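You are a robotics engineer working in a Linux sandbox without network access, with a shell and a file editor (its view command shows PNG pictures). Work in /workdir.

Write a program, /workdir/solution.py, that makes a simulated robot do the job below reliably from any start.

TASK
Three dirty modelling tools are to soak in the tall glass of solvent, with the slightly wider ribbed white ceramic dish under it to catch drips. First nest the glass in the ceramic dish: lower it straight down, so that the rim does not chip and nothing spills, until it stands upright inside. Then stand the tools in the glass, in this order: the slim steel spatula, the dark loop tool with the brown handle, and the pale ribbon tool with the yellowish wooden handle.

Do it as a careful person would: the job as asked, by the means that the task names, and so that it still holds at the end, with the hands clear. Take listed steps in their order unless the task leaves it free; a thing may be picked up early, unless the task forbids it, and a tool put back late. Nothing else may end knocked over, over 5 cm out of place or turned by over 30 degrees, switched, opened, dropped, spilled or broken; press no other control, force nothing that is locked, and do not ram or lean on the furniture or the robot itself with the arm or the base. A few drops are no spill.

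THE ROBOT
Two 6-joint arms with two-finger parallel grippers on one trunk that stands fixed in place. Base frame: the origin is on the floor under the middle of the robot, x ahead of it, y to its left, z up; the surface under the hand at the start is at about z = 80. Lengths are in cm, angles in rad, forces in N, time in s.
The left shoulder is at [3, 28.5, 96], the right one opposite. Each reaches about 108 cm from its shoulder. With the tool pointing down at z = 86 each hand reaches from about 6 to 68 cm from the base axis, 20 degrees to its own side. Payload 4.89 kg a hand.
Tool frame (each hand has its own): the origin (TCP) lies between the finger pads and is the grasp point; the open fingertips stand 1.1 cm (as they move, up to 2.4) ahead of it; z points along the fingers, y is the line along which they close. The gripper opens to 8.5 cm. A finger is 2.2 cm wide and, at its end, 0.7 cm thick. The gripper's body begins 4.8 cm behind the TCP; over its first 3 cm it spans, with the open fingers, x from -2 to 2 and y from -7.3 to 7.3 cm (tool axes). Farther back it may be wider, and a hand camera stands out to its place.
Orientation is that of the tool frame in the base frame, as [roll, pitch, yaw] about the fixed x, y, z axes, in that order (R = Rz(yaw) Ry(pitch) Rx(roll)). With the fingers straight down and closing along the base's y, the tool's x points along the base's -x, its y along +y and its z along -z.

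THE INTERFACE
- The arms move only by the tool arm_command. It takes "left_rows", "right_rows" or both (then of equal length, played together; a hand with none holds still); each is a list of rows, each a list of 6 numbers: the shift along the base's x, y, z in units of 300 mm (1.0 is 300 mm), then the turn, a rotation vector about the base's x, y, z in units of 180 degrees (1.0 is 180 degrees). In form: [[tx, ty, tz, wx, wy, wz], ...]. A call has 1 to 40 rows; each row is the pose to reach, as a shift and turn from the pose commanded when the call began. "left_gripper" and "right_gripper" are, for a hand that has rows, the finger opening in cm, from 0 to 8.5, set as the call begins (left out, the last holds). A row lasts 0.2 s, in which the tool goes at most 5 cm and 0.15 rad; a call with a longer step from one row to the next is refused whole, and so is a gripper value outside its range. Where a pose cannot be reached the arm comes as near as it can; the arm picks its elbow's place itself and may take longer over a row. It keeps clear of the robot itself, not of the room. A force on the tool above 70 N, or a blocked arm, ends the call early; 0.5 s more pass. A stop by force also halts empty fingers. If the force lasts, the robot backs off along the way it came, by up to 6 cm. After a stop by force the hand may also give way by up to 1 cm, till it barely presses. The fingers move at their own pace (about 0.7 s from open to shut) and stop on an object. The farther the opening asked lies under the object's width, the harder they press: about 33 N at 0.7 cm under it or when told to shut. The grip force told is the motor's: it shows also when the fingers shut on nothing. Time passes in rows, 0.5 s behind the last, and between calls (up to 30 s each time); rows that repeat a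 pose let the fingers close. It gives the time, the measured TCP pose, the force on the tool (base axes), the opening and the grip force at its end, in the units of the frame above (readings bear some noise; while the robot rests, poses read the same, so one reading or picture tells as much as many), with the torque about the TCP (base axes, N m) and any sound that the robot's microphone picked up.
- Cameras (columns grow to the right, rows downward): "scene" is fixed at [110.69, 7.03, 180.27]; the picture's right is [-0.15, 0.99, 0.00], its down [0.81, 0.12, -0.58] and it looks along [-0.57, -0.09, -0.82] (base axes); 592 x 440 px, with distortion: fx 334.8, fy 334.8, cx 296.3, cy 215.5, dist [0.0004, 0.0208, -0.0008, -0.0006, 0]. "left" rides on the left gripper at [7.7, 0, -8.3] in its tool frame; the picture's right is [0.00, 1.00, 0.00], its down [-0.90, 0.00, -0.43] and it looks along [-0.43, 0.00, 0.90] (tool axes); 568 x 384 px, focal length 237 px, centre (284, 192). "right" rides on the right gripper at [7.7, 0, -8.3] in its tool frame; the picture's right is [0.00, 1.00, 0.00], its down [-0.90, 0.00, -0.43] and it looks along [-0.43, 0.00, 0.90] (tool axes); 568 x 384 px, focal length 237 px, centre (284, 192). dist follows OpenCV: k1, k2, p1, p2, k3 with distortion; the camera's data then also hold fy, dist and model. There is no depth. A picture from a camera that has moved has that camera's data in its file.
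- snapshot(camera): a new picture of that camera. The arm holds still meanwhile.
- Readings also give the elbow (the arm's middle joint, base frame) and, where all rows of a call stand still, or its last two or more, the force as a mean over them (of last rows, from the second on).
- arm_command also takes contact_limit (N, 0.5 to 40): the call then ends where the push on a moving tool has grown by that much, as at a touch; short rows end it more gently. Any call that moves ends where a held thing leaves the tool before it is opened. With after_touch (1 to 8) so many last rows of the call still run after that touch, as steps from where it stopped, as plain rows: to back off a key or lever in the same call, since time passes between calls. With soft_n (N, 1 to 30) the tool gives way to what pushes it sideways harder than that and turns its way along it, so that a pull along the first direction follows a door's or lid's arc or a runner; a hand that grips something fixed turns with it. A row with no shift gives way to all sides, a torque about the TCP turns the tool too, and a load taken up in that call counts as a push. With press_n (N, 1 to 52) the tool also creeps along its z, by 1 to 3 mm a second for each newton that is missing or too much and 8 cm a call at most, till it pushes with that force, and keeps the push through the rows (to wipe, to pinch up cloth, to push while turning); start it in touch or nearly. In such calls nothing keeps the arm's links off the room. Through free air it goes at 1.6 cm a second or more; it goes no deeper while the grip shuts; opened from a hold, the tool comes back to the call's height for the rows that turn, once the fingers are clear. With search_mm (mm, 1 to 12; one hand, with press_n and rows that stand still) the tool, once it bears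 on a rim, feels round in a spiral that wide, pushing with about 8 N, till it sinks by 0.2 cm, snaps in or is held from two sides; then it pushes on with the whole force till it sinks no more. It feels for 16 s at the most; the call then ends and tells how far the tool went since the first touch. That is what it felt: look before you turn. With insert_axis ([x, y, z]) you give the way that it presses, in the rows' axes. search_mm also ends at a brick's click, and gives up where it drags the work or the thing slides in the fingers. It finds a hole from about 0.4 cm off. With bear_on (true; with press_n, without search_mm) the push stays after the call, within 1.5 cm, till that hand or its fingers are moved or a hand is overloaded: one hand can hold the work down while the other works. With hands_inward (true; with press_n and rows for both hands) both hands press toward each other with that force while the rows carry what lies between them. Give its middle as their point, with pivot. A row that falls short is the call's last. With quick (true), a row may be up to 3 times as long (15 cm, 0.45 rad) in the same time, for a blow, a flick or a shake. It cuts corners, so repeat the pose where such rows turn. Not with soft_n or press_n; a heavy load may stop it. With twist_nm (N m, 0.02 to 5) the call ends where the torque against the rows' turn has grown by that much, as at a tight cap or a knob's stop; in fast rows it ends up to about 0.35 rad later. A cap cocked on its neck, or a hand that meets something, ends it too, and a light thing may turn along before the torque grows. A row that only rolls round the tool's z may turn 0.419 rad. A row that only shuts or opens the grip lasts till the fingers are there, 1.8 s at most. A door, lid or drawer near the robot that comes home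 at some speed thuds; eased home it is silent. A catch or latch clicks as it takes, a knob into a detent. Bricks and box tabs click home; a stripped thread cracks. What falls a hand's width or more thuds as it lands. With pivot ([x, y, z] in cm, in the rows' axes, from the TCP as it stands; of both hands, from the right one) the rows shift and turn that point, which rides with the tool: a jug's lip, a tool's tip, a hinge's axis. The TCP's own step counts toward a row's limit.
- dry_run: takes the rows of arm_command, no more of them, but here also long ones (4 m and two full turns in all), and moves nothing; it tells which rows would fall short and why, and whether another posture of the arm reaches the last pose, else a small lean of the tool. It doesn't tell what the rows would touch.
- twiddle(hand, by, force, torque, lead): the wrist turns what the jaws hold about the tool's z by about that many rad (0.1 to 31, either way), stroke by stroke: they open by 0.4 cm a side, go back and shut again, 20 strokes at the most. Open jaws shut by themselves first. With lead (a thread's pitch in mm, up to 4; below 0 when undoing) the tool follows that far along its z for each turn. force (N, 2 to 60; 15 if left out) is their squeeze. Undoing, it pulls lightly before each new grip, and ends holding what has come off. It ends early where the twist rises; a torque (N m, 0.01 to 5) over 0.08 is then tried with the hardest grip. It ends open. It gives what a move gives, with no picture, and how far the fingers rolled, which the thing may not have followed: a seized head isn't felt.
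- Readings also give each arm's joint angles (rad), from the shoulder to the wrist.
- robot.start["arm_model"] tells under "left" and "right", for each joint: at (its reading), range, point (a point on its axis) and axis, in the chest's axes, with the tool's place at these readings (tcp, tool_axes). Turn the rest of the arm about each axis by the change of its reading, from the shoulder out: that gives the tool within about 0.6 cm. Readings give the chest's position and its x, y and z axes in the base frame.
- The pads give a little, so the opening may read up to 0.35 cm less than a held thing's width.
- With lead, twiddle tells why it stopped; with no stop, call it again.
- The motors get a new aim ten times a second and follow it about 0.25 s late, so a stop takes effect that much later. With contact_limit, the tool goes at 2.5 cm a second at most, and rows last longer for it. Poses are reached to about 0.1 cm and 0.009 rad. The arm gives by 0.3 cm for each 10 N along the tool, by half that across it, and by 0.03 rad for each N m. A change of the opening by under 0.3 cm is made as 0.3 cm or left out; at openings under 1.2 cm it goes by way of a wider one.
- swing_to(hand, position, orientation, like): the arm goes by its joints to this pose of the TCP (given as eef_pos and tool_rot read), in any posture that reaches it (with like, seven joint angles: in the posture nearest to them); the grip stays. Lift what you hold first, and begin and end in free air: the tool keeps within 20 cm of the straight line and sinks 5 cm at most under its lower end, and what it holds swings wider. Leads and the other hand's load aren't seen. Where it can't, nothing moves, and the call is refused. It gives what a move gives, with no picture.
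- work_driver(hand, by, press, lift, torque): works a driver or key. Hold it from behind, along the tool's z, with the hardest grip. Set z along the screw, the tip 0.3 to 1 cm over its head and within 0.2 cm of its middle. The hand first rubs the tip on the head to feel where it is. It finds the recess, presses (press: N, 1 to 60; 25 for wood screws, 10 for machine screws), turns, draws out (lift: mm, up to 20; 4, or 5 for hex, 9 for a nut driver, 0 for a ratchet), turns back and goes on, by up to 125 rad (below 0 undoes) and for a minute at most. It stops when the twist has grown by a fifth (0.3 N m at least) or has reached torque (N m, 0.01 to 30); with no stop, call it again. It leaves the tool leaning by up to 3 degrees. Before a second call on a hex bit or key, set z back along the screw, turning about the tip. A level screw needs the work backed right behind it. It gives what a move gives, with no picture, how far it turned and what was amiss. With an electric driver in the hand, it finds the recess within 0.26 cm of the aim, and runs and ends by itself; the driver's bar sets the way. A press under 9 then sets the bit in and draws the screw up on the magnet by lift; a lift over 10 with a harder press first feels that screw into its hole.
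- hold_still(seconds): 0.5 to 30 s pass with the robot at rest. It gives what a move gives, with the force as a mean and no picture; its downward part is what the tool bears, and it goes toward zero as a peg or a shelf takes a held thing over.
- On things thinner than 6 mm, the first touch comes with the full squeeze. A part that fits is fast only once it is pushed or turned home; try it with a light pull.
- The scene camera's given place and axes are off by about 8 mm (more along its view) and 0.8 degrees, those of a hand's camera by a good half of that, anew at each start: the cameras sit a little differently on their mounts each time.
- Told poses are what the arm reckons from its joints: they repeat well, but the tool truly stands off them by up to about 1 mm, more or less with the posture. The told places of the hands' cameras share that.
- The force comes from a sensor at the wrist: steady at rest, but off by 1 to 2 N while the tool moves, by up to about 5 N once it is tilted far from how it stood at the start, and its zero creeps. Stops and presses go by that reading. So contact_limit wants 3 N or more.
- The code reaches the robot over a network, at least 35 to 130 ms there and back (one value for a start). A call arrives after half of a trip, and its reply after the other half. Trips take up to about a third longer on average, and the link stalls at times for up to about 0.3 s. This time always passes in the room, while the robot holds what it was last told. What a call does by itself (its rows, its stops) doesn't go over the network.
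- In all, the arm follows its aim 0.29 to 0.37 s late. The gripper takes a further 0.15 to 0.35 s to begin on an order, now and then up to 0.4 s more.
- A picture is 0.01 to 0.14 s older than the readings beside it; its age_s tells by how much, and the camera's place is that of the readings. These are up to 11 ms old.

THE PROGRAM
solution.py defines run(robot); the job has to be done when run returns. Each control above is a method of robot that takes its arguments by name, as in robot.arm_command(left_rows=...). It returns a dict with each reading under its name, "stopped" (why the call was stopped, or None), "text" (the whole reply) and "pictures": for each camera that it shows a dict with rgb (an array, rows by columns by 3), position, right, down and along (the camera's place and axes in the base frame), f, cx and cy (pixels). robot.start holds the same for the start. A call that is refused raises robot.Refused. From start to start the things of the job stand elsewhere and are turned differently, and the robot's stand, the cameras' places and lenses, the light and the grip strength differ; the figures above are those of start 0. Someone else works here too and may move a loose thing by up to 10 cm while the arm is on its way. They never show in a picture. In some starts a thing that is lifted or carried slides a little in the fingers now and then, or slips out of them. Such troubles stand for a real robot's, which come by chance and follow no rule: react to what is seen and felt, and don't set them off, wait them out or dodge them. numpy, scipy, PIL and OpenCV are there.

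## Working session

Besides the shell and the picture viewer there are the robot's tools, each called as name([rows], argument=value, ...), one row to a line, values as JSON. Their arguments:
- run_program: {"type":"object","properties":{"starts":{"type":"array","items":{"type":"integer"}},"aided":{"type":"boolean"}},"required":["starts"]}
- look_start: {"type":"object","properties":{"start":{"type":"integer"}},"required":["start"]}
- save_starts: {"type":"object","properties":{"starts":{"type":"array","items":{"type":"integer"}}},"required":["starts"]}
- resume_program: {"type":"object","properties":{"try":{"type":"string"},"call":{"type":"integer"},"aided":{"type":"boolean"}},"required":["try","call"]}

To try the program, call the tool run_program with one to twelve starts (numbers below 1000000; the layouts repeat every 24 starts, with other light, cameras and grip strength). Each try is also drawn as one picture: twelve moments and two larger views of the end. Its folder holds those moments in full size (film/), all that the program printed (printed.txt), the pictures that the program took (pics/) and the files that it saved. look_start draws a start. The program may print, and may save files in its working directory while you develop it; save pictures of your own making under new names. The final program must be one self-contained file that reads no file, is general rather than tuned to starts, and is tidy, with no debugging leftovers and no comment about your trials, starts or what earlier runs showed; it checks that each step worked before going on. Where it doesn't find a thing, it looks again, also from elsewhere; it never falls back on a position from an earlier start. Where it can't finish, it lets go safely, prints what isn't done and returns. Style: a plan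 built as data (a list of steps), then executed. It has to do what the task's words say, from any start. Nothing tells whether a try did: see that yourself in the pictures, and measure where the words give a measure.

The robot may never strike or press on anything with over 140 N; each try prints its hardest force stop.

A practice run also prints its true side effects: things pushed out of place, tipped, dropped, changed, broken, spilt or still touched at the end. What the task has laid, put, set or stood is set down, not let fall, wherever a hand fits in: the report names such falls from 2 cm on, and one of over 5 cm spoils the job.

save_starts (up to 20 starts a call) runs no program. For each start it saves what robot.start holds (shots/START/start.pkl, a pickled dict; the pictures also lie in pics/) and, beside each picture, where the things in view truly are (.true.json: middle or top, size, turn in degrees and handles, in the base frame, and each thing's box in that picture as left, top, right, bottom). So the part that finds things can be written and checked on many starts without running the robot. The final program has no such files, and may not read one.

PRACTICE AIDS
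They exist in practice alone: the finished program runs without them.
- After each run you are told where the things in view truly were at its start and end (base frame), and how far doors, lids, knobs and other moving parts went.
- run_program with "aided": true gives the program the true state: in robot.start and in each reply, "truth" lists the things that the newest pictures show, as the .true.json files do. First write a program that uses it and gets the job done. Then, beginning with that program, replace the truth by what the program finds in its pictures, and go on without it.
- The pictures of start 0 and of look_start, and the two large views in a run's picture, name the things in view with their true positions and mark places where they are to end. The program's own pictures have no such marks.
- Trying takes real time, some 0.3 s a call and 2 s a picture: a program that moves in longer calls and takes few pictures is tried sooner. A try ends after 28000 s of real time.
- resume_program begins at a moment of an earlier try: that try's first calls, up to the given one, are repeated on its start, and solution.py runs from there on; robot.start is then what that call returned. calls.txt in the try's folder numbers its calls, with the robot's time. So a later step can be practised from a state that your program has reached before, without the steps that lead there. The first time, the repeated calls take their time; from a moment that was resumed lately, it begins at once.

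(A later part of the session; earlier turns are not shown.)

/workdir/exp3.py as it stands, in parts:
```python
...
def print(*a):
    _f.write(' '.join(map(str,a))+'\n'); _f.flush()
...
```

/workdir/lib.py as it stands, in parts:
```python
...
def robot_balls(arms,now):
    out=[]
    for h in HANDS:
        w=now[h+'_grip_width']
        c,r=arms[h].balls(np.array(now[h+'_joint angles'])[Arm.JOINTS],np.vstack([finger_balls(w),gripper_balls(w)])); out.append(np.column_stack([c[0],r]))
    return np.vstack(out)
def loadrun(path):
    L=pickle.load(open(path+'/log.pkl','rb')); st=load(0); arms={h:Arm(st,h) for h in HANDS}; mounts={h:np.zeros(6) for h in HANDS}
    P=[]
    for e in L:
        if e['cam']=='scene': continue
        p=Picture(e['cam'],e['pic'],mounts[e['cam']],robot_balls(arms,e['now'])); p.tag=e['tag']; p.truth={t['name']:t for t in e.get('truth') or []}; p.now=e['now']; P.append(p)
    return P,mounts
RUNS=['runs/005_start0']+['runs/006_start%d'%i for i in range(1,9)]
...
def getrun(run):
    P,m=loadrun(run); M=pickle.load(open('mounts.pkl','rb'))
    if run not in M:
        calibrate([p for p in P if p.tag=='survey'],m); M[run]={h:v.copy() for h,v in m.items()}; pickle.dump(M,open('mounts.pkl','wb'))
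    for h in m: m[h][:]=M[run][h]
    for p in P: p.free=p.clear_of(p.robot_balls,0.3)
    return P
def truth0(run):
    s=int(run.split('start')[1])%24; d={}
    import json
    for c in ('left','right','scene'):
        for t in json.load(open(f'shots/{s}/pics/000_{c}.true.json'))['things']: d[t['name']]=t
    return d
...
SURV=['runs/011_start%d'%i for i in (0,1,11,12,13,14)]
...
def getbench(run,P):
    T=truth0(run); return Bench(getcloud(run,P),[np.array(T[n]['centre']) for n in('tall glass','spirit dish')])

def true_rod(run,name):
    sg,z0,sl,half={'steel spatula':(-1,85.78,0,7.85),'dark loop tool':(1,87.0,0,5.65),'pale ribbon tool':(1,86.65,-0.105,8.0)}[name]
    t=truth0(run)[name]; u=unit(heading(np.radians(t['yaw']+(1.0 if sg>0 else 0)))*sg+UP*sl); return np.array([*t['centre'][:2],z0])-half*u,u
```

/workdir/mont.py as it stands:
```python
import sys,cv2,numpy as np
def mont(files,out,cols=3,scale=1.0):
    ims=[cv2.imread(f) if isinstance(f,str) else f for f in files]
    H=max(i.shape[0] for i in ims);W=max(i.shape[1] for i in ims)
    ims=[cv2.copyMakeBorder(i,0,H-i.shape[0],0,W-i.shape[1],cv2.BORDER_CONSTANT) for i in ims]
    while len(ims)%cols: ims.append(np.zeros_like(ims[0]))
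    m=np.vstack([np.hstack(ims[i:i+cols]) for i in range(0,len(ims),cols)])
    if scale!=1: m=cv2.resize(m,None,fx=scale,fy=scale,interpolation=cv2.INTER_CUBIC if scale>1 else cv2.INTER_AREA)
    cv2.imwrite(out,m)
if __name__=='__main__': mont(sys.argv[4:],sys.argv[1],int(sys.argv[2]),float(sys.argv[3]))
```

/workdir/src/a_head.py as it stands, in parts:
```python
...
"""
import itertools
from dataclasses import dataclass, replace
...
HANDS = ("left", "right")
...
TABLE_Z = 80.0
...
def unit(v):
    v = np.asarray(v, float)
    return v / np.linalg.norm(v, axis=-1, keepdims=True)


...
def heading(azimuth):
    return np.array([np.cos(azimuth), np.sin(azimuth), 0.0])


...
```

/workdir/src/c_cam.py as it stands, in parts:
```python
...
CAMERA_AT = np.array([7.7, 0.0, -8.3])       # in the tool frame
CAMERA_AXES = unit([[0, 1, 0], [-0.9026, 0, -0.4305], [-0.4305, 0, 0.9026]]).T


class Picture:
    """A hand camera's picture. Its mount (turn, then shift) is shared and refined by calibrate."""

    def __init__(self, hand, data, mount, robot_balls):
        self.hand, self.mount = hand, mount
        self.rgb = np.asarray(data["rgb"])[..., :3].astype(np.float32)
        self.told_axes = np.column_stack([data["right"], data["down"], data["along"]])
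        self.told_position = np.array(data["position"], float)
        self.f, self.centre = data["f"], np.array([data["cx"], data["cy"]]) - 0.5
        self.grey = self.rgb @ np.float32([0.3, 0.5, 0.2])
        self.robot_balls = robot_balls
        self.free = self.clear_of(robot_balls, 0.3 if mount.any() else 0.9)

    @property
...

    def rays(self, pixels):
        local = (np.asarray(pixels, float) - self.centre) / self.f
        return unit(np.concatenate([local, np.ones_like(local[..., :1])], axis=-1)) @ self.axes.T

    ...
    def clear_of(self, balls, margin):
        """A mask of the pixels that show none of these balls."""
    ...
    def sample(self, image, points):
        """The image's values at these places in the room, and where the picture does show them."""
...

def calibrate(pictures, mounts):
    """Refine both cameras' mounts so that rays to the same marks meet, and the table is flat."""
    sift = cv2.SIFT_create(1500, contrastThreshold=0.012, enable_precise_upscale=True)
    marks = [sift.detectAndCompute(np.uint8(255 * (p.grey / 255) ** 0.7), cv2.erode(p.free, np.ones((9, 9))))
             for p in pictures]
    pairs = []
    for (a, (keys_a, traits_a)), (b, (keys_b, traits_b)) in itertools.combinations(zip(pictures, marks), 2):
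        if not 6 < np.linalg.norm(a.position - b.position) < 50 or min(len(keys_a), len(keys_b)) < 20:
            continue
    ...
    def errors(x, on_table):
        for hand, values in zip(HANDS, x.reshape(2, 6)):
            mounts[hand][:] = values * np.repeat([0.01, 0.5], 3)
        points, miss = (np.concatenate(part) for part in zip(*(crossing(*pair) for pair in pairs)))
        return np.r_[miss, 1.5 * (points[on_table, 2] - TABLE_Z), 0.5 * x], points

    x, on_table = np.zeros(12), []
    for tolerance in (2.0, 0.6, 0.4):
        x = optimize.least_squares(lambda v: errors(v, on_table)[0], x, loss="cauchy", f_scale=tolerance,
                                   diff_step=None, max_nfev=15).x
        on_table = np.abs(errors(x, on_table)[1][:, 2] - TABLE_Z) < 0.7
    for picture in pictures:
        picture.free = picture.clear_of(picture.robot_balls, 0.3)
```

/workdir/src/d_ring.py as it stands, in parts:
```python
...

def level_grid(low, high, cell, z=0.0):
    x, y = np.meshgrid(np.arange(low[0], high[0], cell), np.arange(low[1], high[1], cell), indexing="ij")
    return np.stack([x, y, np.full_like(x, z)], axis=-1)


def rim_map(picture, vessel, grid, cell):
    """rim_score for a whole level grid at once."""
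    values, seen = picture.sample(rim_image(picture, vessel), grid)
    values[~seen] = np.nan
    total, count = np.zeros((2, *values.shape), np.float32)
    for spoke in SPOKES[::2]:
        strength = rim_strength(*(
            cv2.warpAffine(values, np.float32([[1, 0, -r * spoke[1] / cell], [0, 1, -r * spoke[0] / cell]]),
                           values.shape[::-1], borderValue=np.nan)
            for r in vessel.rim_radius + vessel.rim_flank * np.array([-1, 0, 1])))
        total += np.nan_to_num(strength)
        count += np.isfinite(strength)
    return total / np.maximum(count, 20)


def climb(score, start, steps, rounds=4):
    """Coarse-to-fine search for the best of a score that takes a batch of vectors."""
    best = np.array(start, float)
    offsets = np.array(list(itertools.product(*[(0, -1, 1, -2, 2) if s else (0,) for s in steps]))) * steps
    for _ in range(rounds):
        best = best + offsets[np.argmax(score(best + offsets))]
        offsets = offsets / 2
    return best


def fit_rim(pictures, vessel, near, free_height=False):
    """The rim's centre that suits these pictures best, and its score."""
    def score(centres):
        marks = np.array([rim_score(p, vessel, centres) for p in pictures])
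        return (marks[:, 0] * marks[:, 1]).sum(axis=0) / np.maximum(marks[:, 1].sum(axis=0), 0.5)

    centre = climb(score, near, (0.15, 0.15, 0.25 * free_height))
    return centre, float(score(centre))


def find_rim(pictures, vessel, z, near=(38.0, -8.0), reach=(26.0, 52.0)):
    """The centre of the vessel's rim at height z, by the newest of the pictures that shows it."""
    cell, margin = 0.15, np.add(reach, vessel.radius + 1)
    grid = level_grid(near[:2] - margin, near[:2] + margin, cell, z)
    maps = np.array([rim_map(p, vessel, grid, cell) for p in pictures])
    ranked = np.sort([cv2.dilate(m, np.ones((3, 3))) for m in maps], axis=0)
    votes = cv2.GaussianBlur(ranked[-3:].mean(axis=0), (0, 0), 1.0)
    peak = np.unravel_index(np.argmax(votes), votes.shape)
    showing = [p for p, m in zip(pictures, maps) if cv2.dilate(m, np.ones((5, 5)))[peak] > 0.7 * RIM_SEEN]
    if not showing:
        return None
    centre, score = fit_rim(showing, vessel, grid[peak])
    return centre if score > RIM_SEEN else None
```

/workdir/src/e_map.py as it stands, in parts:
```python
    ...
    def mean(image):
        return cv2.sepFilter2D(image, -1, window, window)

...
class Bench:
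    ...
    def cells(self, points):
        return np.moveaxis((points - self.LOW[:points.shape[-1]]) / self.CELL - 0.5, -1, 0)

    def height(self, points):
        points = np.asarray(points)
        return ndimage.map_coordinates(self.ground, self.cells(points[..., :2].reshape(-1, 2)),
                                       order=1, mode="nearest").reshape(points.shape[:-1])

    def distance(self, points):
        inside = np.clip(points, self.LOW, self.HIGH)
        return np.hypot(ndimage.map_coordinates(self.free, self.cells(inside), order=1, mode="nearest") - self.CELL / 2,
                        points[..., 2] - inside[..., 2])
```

```bash
cd /workdir; python - <<'E'
s=open('src/c_cam.py').read()
s=s.replace('''class Picture:
    """A hand camera's picture. Its mount (turn, then shift) is shared and refined by calibrate."""

    def __init__(self, hand, data, mount, robot_balls):
        self.hand, self.mount = hand, mount
''','''BENCH_COLOUR = np.array([150.0, 105.0, 55.0])


class Camera:
    """What the survey learns of a hand's camera: how it sits (turn, then shift) and its colour cast."""

    def __init__(self):
        self.mount = np.zeros(6)
        self.cast = np.ones(3)


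class Picture:
    """A hand camera's picture, with a mask (free) of where the robot is not in the way."""

    def __init__(self, camera, data, robot_balls):
        self.camera, self.mount = camera, camera.mount
''').replace('CAMERA_AXES = unit([[0, 1, 0], [-0.9026, 0, -0.4305], [-0.4305, 0, 0.9026]]).T\n\n\n','CAMERA_AXES = unit([[0, 1, 0], [-0.9026, 0, -0.4305], [-0.4305, 0, 0.9026]]).T\n')
s=s.replace("0.3 if mount.any()","0.3 if self.mount.any()")
s=s.replace('''    def rays(self, pixels):''','''    @functools.cached_property
    def tones(self):
        """Lightness (as a logarithm), redness and yellowness of each pixel."""
        red, green, blue = np.moveaxis(cv2.GaussianBlur(self.rgb, (0, 0), 0.6) / self.camera.cast, -1, 0)
        total = red + green + blue + 15
        return np.float32(np.stack([np.log(total), (red - green) / total, (green - blue) / total], axis=-1))

    def rays(self, pixels):''')
s=s.replace("def calibrate(pictures, mounts):","def calibrate(pictures, cameras):")
s=s.replace('''        for hand, values in zip(HANDS, x.reshape(2, 6)):
            mounts[hand][:] = values''','''        for camera, values in zip(cameras, x.reshape(2, 6)):
            camera.mount[:] = values''')
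s=s.replace('''x, loss="cauchy", f_scale=tolerance,
                                   diff_step=None, max_nfev=15).x''','''x, loss="cauchy", f_scale=tolerance,
                                   max_nfev=15).x''')
s=s.replace('''        picture.free = picture.clear_of(picture.robot_balls, 0.3)
''','''        picture.free = picture.clear_of(picture.robot_balls, 0.3)


def balance_colours(pictures, cameras):
    """Take each camera's colour cast from how it shows the bare table in front of the robot."""
    table = level_grid((25, -40), (50, 40), 1.0, TABLE_Z)
    for camera in cameras:
        samples = [p.sample(p.rgb, table) for p in pictures if p.camera is camera]
        colours = np.vstack([values[seen] for values, seen in samples])
        cast = np.median(colours / (colours.sum(axis=1, keepdims=True) + 1), axis=0) / BENCH_COLOUR
        camera.cast = cast / cast.mean()
''')
open('src/c_cam.py','w').write(s)
s=open('src/d_ring.py').read()
lg=s[s.index('def level_grid'):s.index('def rim_map')]
cl=s[s.index('def climb'):s.index('def fit_rim')]
s=s.replace(lg,'').replace(cl,'').replace('by the newest of the pictures that shows it','or None if these pictures do not show it')
open('src/d_ring.py','w').write(s)
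s=open('src/a_head.py').read().replace('import itertools','import functools\nimport itertools')
s=s.rstrip('\n')+'\n\n\n'+lg+cl
open('src/a_head.py','w').write(s)
s=open('lib.py').read()
s=s.replace("mounts={h:np.zeros(6) for h in HANDS}","mounts={h:Camera() for h in HANDS}").replace("p=Picture(e['cam'],e['pic'],mounts[e['cam']],robot_balls(arms,e['now']));","p=Picture(mounts[e['cam']],e['pic'],robot_balls(arms,e['now'])); p.hand=e['cam'];")
s=s.replace("calibrate([p for p in P if p.tag=='survey'],m); M[run]={h:v.copy() for h,v in m.items()}","calibrate([p for p in P if p.tag=='survey'],list(m.values())); M[run]={h:v.mount.copy() for h,v in m.items()}")
s=s.replace("    for h in m: m[h][:]=M[run][h]\n","    for h in m: m[h].mount[:]=M[run][h]\n    balance_colours([p for p in P if p.tag=='survey'],list(m.values()))\n")
open('lib.py','w').write(s)
E
cat >> src/e_map.py <<'E'

    def in_sight(self, eye, points):
        """Whether nothing solid stands between the eye and each point."""
        toward = unit(eye - points)
        return np.all([self.distance(points + toward * reach) > 0.6 for reach in np.arange(3.0, 30.0, 2.0)], axis=0)
E
cat > src/f_tool.py <<'E'


# ---------------------------------------------------------------- finding the tools

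@dataclass(frozen=True)
class Finish:
    """A surface's redness and yellowness, their tolerances, and how much darker than its ground it is."""
    hue: tuple
    tolerance: tuple
    darker: float = -9.0


@dataclass(frozen=True)
class Part:
    """A stretch of a tool, measured from its butt. With a weight below 0 it must not look like this."""
    start: float
    length: int
    radius: float
    finish: Finish
    weight: float


@dataclass(frozen=True)
class Tool:
    name: str
    length: float
    parts: tuple
    grips: tuple          # where it may be held, from the butt, best first
    widths: tuple         # least and greatest opening while it is held
    tip_radius: float
    two_ended: bool = False


STEEL = Finish((0.08, 0.07), (0.08, 0.08))
BROWN = Finish((0.44, 0.21), (0.11, 0.08), 0.45)
PALE_WOOD = Finish((0.30, 0.26), (0.055, 0.045))
FERRULE = Finish((0.30, 0.22), (0.17, 0.13), 0.35)

SPATULA = Tool("steel spatula", 16.0, (
    Part(0.0, 5, 0.25, STEEL, 0.3), Part(5.0, 6, 0.25, STEEL, 0.4), Part(11.0, 5, 0.25, STEEL, 0.3),
    Part(-1.1, 1, 0.25, STEEL, -0.3), Part(16.1, 1, 0.25, STEEL, -0.3)),
    grips=(4.3, 5.0), widths=(0.2, 0.9), tip_radius=0.45, two_ended=True)
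LOOP_TOOL = Tool("dark loop tool", 11.1, (
    Part(0.05, 3, 0.42, BROWN, 0.4), Part(3.05, 4, 0.42, BROWN, 0.45), Part(7.4, 1, 0.2, FERRULE, 0.15),
    Part(-1.1, 1, 0.42, BROWN, -0.3), Part(9.2, 1, 0.42, BROWN, -0.3)),
    grips=(1.1, 1.6), widths=(0.35, 1.2), tip_radius=0.9)
RIBBON_TOOL = Tool("pale ribbon tool", 15.9, (
    Part(0.2, 7, 0.63, PALE_WOOD, 0.35), Part(7.3, 5, 0.46, PALE_WOOD, 0.25), Part(12.4, 2, 0.3, FERRULE, 0.4),
    Part(-1.1, 1, 0.6, PALE_WOOD, -0.2), Part(11.2, 1, 0.3, FERRULE, -0.25), Part(14.7, 1, 0.3, FERRULE, -0.25)),
    grips=(2.0, 3.0, 4.0), widths=(0.45, 1.8), tip_radius=0.4)

TONE_STEPS = np.float32([0.15, 0.03, 0.03])       # differences in tone that just catch the eye
TOP_CELL = 0.2


def across(radius):
    """Where to sample across a rod: one flank, three places on it, the other flank."""
    return np.array([-radius - 0.25, -0.55 * radius, 0.0, 0.55 * radius, radius + 0.25])


def rod_evidence(tones, finish):
    """How much five tones taken across a rod (first axis) look like one, from 0 to 1."""
    left, on, right = tones[0], (tones[1] + tones[2] + tones[3]) / 3, tones[4]
    offset, span = (on - left) / TONE_STEPS, (right - left) / TONE_STEPS
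    share = np.clip(np.einsum("...k,...k", offset, span) / (np.einsum("...k,...k", span, span) + 1e-3), 0, 1)
    offset -= share[..., None] * span
    contrast = np.sqrt(np.einsum("...k,...k", offset, offset))
    evidence = contrast / (contrast + 1.5)
    if finish is None:
        return evidence
    off_hue = (on[..., 1:] - np.float32(finish.hue)) / np.float32(finish.tolerance)
    dark_enough = np.clip(0.5 + 2 * ((left[..., 0] + right[..., 0]) / 2 - on[..., 0] - finish.darker), 0, 1)
    return evidence * dark_enough / (1 + 0.25 * np.einsum("...k,...k", off_hue, off_hue) ** 2)


def tool_score(parts, evidences):
    score = 1.0
    for part, evidence in zip(parts, evidences):
        score = score * ((evidence + 0.02) ** part.weight if part.weight > 0 else 1 + part.weight * evidence)
    return score


@dataclass(frozen=True)
class Rod:
    """Where a tool is: its butt, the direction from there to its tip, and how well that was seen."""
    tool: Tool
    butt: np.ndarray
    axis: np.ndarray
    score: float = 0.0

    def at(self, distance):
        return self.butt + np.multiply.outer(distance, self.axis)

    @property
    def middle(self):
        return self.at(self.tool.length / 2)

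    @property
    def tip(self):
        return self.at(self.tool.length)

    def reversed(self):
        return replace(self, butt=self.tip, axis=-self.axis)


def top_view(pictures, bench, low, high):
    """The pictures blended into one view from straight above, and the place of each of its cells."""
    grid = level_grid(low, high, TOP_CELL)
    grid[..., 2] = bench.height(grid) + 0.35
    total, weights = np.zeros(grid.shape, np.float32), np.zeros(grid.shape[:2], np.float32)
    for picture in pictures:
        tones, seen = picture.sample(picture.tones, grid)
        coarse = grid[2::5, 2::5]
        offsets = picture.position - coarse
        sharpness = bench.in_sight(picture.position, coarse) * (offsets[..., 2] / np.sum(offsets ** 2, axis=-1)) ** 4
        weight = cv2.resize(np.float32(1e6 * sharpness), seen.shape[::-1]) * seen
        weight *= cv2.blur(np.float32(weight > 0), (15, 15)) ** 4
        tones[..., 0] -= cv2.blur(tones[..., 0] * seen, (61, 61)) / (cv2.blur(np.float32(seen), (61, 61)) + 1e-3)
        total += tones * weight[..., None]
        weights += weight
    return total / (weights[..., None] + 1e-6), grid


def lying_candidates(view, grid, tool, count=4):
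    """The likeliest places of the tool in a top view, best first."""
    size = int(np.hypot(*view.shape[:2]))
    middle = np.array(view.shape[1::-1]) / 2
    found = []
    for azimuth in np.radians(np.arange(0, 180, 2.5)):
        along, side = heading(azimuth)[1::-1], heading(azimuth + np.pi / 2)[1::-1]
        to_view = np.column_stack([along, side, middle - (along + side) * size / 2])
        turned = cv2.blur(cv2.warpAffine(view, to_view, (size, size), flags=cv2.INTER_LINEAR | cv2.WARP_INVERSE_MAP),
                          (round(1 / TOP_CELL), 1))
        pieces = {key: rod_evidence([shifted(turned, 0, w) for w in across(key[0])], key[1])
                  for key in {(part.radius, part.finish) for part in tool.parts}}
        for way in (1,) if tool.two_ended else (1, -1):
            score = tool_score(tool.parts, [
                shifted(cv2.blur(pieces[part.radius, part.finish], (round(part.length / TOP_CELL) - 4, 1)),
                        way * (part.start + part.length / 2), 0) for part in tool.parts])
            for _ in range(count):
                _, best, _, (column, row) = cv2.minMaxLoc(score)
                cv2.circle(score, (column, row), round(3 / TOP_CELL), 0, -1)
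                butt = grid[0, 0, :2] + TOP_CELL * (to_view @ [column, row, 1])[::-1]
                found.append(Rod(tool, np.r_[butt, 0.0], way * heading(azimuth), best))
    distinct = []
    for rod in sorted(found, key=lambda rod: -rod.score):
        if all(np.linalg.norm(rod.middle - better.middle) > 3 for better in distinct):
            distinct.append(rod)
    return distinct[:count]


def shifted(image, right, down):
    """The image as seen so many cm farther right and down."""
    return cv2.warpAffine(image, np.float32([[1, 0, -right / TOP_CELL], [0, 1, -down / TOP_CELL]]), image.shape[1::-1])
E
cat > t6.py <<'E'
from lib import *
import time
for run in SURV+RUNS[:4]:
    P=[p for p in getrun(run) if p.tag=='survey']; b=getbench(run,P); t=time.time()
    view,grid=top_view(P,b,(20,-45),(115,55)); t1=time.time()
    for tool in SPATULA,LOOP_TOOL,RIBBON_TOOL:
        o,u=true_rod(run,tool.name); tm=o+u*tool.length/2; dy=truth0(run)['dark loop tool']['centre'][1]-9.7
        C=lying_candidates(view,grid,tool)
        print(run[5:],tool.name[:6],' | '.join('%.2f %s %4d'%(c.score,(c.middle-(tm if np.linalg.norm((c.middle-tm)[:2])<3 else [0,dy,0]))[:2],np.degrees(np.arctan2(c.axis[1],c.axis[0]))) for c in C))
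    print(t1-t,time.time()-t1)
E
python t6.py
```

```text
011_start0 steel  0.68 [47.25 47.1 ]   95 | 0.67 [54.89 40.13]    5 | 0.66 [62.65 47.84]   95 | 0.60 [-0.15  0.19]   85
011_start0 dark l 0.58 [85.63 -8.6 ] -157 | 0.52 [89.34 -6.84]   22 | 0.42 [114.2   -3.15]   90 | 0.42 [114.2   -6.85]  -90
011_start0 pale r 0.44 [-0.08  0.18]  -45 | 0.38 [64.44 11.69]   52 | 0.38 [108.85  10.49]  112 | 0.37 [113.03 -11.7 ]   75
1.1101181507110596 24.076546907424927
011_start1 steel  0.66 [-0.12  0.21]   85 | 0.60 [54.85 40.15]    5 | 0.47 [47.41 44.92]   95 | 0.42 [ 59.68 -10.26]   85
011_start1 dark l 0.50 [114.2   -6.45]  -90 | 0.50 [114.2   -2.95]   90 | 0.42 [86.46 -8.27] -157 | 0.34 [90.33 -6.49]   27
011_start1 pale r 0.44 [112.43   3.74]  -70 | 0.43 [113.02 -11.32]   75 | 0.41 [113.62  -7.43]   82 | 0.41 [113.19   0.45]  -77
1.1424429416656494 23.888455629348755
011_start11 steel  0.71 [-0.1   0.02]   85 | 0.56 [55.07 39.59]    5 | 0.45 [66.07 14.9 ]   47 | 0.43 [ 59.7  -10.44]   85
011_start11 dark l 0.39 [ 80.48 -11.19] -155 | 0.37 [83.85 -9.45]   27 | 0.37 [114.31  -6.61]  -87 | 0.36 [114.16  -3.11]   92
011_start11 pale r 0.41 [64.68 11.85]   52 | 0.40 [-0.33  0.36]  -42 | 0.39 [113.04 -12.39]   75 | 0.38 [66.62 14.39]   52
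1.1436402797698975 22.97116231918335
011_start12 steel  0.75 [62.65 47.84]   95 | 0.70 [54.91 39.94]    5 | 0.66 [46.67 46.84]   95 | 0.61 [-0.14  0.39]   85
011_start12 dark l 0.55 [86.37 -8.29] -157 | 0.50 [90.41 -6.41]   27 | 0.46 [83.48 -9.51] -155 | 0.44 [-0.08 -0.08]  -70
011_start12 pale r 0.58 [-0.22  0.04]  -45 | 0.42 [64.08 11.22]   52 | 0.41 [106.07  14.25]  125 | 0.41 [88.85  8.04]  -77
1.3224005699157715 22.8363254070282
011_start13 steel  0.69 [-0.1   0.02]   85 | 0.60 [54.82 40.07]    5 | 0.46 [66.07 14.8 ]   47 | 0.44 [ 59.7  -10.54]   85
011_start13 dark l 0.52 [87.02 -7.94] -157 | 0.47 [90.15 -6.5 ]   27 | 0.42 [ 80.66 -10.99] -152 | 0.40 [ 0.22 -0.45]  -67
011_start13 pale r 0.46 [-0.22  0.22]  -45 | 0.45 [64.68 11.75]   52 | 0.39 [109.18  10.34]  117 | 0.38 [67.68 15.3 ] -135
0.9753413200378418 21.17212224006653
011_start14 steel  0.67 [54.71 39.54]    5 | 0.63 [-0.13  0.01]   85 | 0.47 [46.83 44.67]   95 | 0.46 [66.15 14.66]   47
011_start14 dark l 0.50 [85.38 -8.92] -160 | 0.44 [ 82.63 -10.14] -160 | 0.43 [89.49 -7.29]   25 | 0.37 [114.2   -3.35]   90
011_start14 pale r 0.46 [0.06 0.13]  -45 | 0.46 [ 88.7  -32.94] -165 | 0.41 [64.9  11.89]   52 | 0.40 [106.3  14.1]  122
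1.0551083087921143 21.32521963119507
005_start0 steel  0.65 [ 0.01 -0.23]   85 | 0.61 [47.05 47.08]   95 | 0.57 [54.34 39.48]    5 | 0.56 [62.67 47.64]   95
005_start0 dark l 0.55 [83.86 -9.55] -157 | 0.54 [86.93 -8.06] -157 | 0.44 [ 81.02 -10.87] -155 | 0.43 [ 59.25 -23.55]  -57
005_start0 pale r 0.57 [ 56.56 -17.98]  -67 | 0.56 [ 55.35 -15.12]  110 | 0.52 [ 59.05 -22.5 ]  -57 | 0.47 [57.15  4.48]  110
0.5364320278167725 21.70548963546753
006_start1 steel  0.69 [-0.15 -0.19]   85 | 0.47 [66.27 15.09]   47 | 0.42 [54.87 39.95]    5 | 0.41 [ 93.25 -30.78]   17
006_start1 dark l 0.48 [114.2   -6.45]  -90 | 0.48 [114.2   -2.75]   90 | 0.42 [ 57.67 -21.61]  122 | 0.41 [ 60.53 -25.58]  -52
006_start1 pale r 0.59 [ 57.93 -20.82]  -62 | 0.58 [ 55.28 -15.25]  110 | 0.49 [ 59.94 -24.14]  127 | 0.49 [ 67.79 -31.  ]  150
0.7060592174530029 21.80949330329895
006_start2 steel  0.72 [-0.19 -0.21]   85 | 0.66 [47.16 46.85]   92 | 0.65 [55.36 39.37]    5 | 0.63 [62.53 47.72]   92
006_start2 dark l 0.58 [ 82.59 -10.03]   27 | 0.49 [ 0.37 -0.13]  -70 | 0.47 [86.54 -8.44]   22 | 0.45 [ 72.79 -12.48]  -32
006_start2 pale r 0.55 [ 55.3  -15.56]  110 | 0.53 [ 57.36 -19.87]  -65 | 0.48 [57.17  4.21]  115 | 0.48 [ 58.88 -22.6 ]  -57
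0.5966794490814209 22.270304679870605
006_start3 steel  0.64 [-0.13  0.01]   85 | 0.46 [ 93.63 -30.66]   17 | 0.46 [66.14 14.95]   47 | 0.46 [54.87 39.95]    5
006_start3 dark l 0.47 [-0.1   0.48]  -72 | 0.46 [ 80.83 -10.99] -152 | 0.42 [ 60.75 -25.63]  135 | 0.40 [ 58.78 -23.1 ]  -60
006_start3 pale r 0.56 [ 58.33 -21.52]  -60 | 0.56 [ 55.28 -15.25]  110 | 0.53 [-0.08 -0.01]  -45 | 0.50 [ 56.54 -18.23]  -67
0.6260087490081787 21.697765827178955
```

```bash
cd /workdir; cat >> lib.py <<'E'
def showtones(v):
    s=np.exp(np.clip(v[...,0],-3,1.5))*330; g=(s*(1-v[...,1]+v[...,2]))/3; return np.uint8(np.clip(np.stack([g-v[...,2]*s,g,g+v[...,1]*s],-1),0,255))
E
cat > t6.py <<'E'
from lib import *
ims=[];zs=[]
for run in SURV[0],SURV[1],SURV[3]:
    P=[p for p in getrun(run) if p.tag=='survey']; b=getbench(run,P)
    view,grid=top_view(P,b,(20,-45),(115,62)); im=showtones(view); ims.append(im); dy=truth0(run)['dark loop tool']['centre'][1]-9.7
    j=int((45+dy)*5); zs.append(cv2.resize(im[290:420,j-65:j+85],None,fx=3.566,fy=3.566,interpolation=cv2.INTER_CUBIC))
mont(ims+zs,'v/a.png',3)
E
python t6.py
```

```text
(no output)
```

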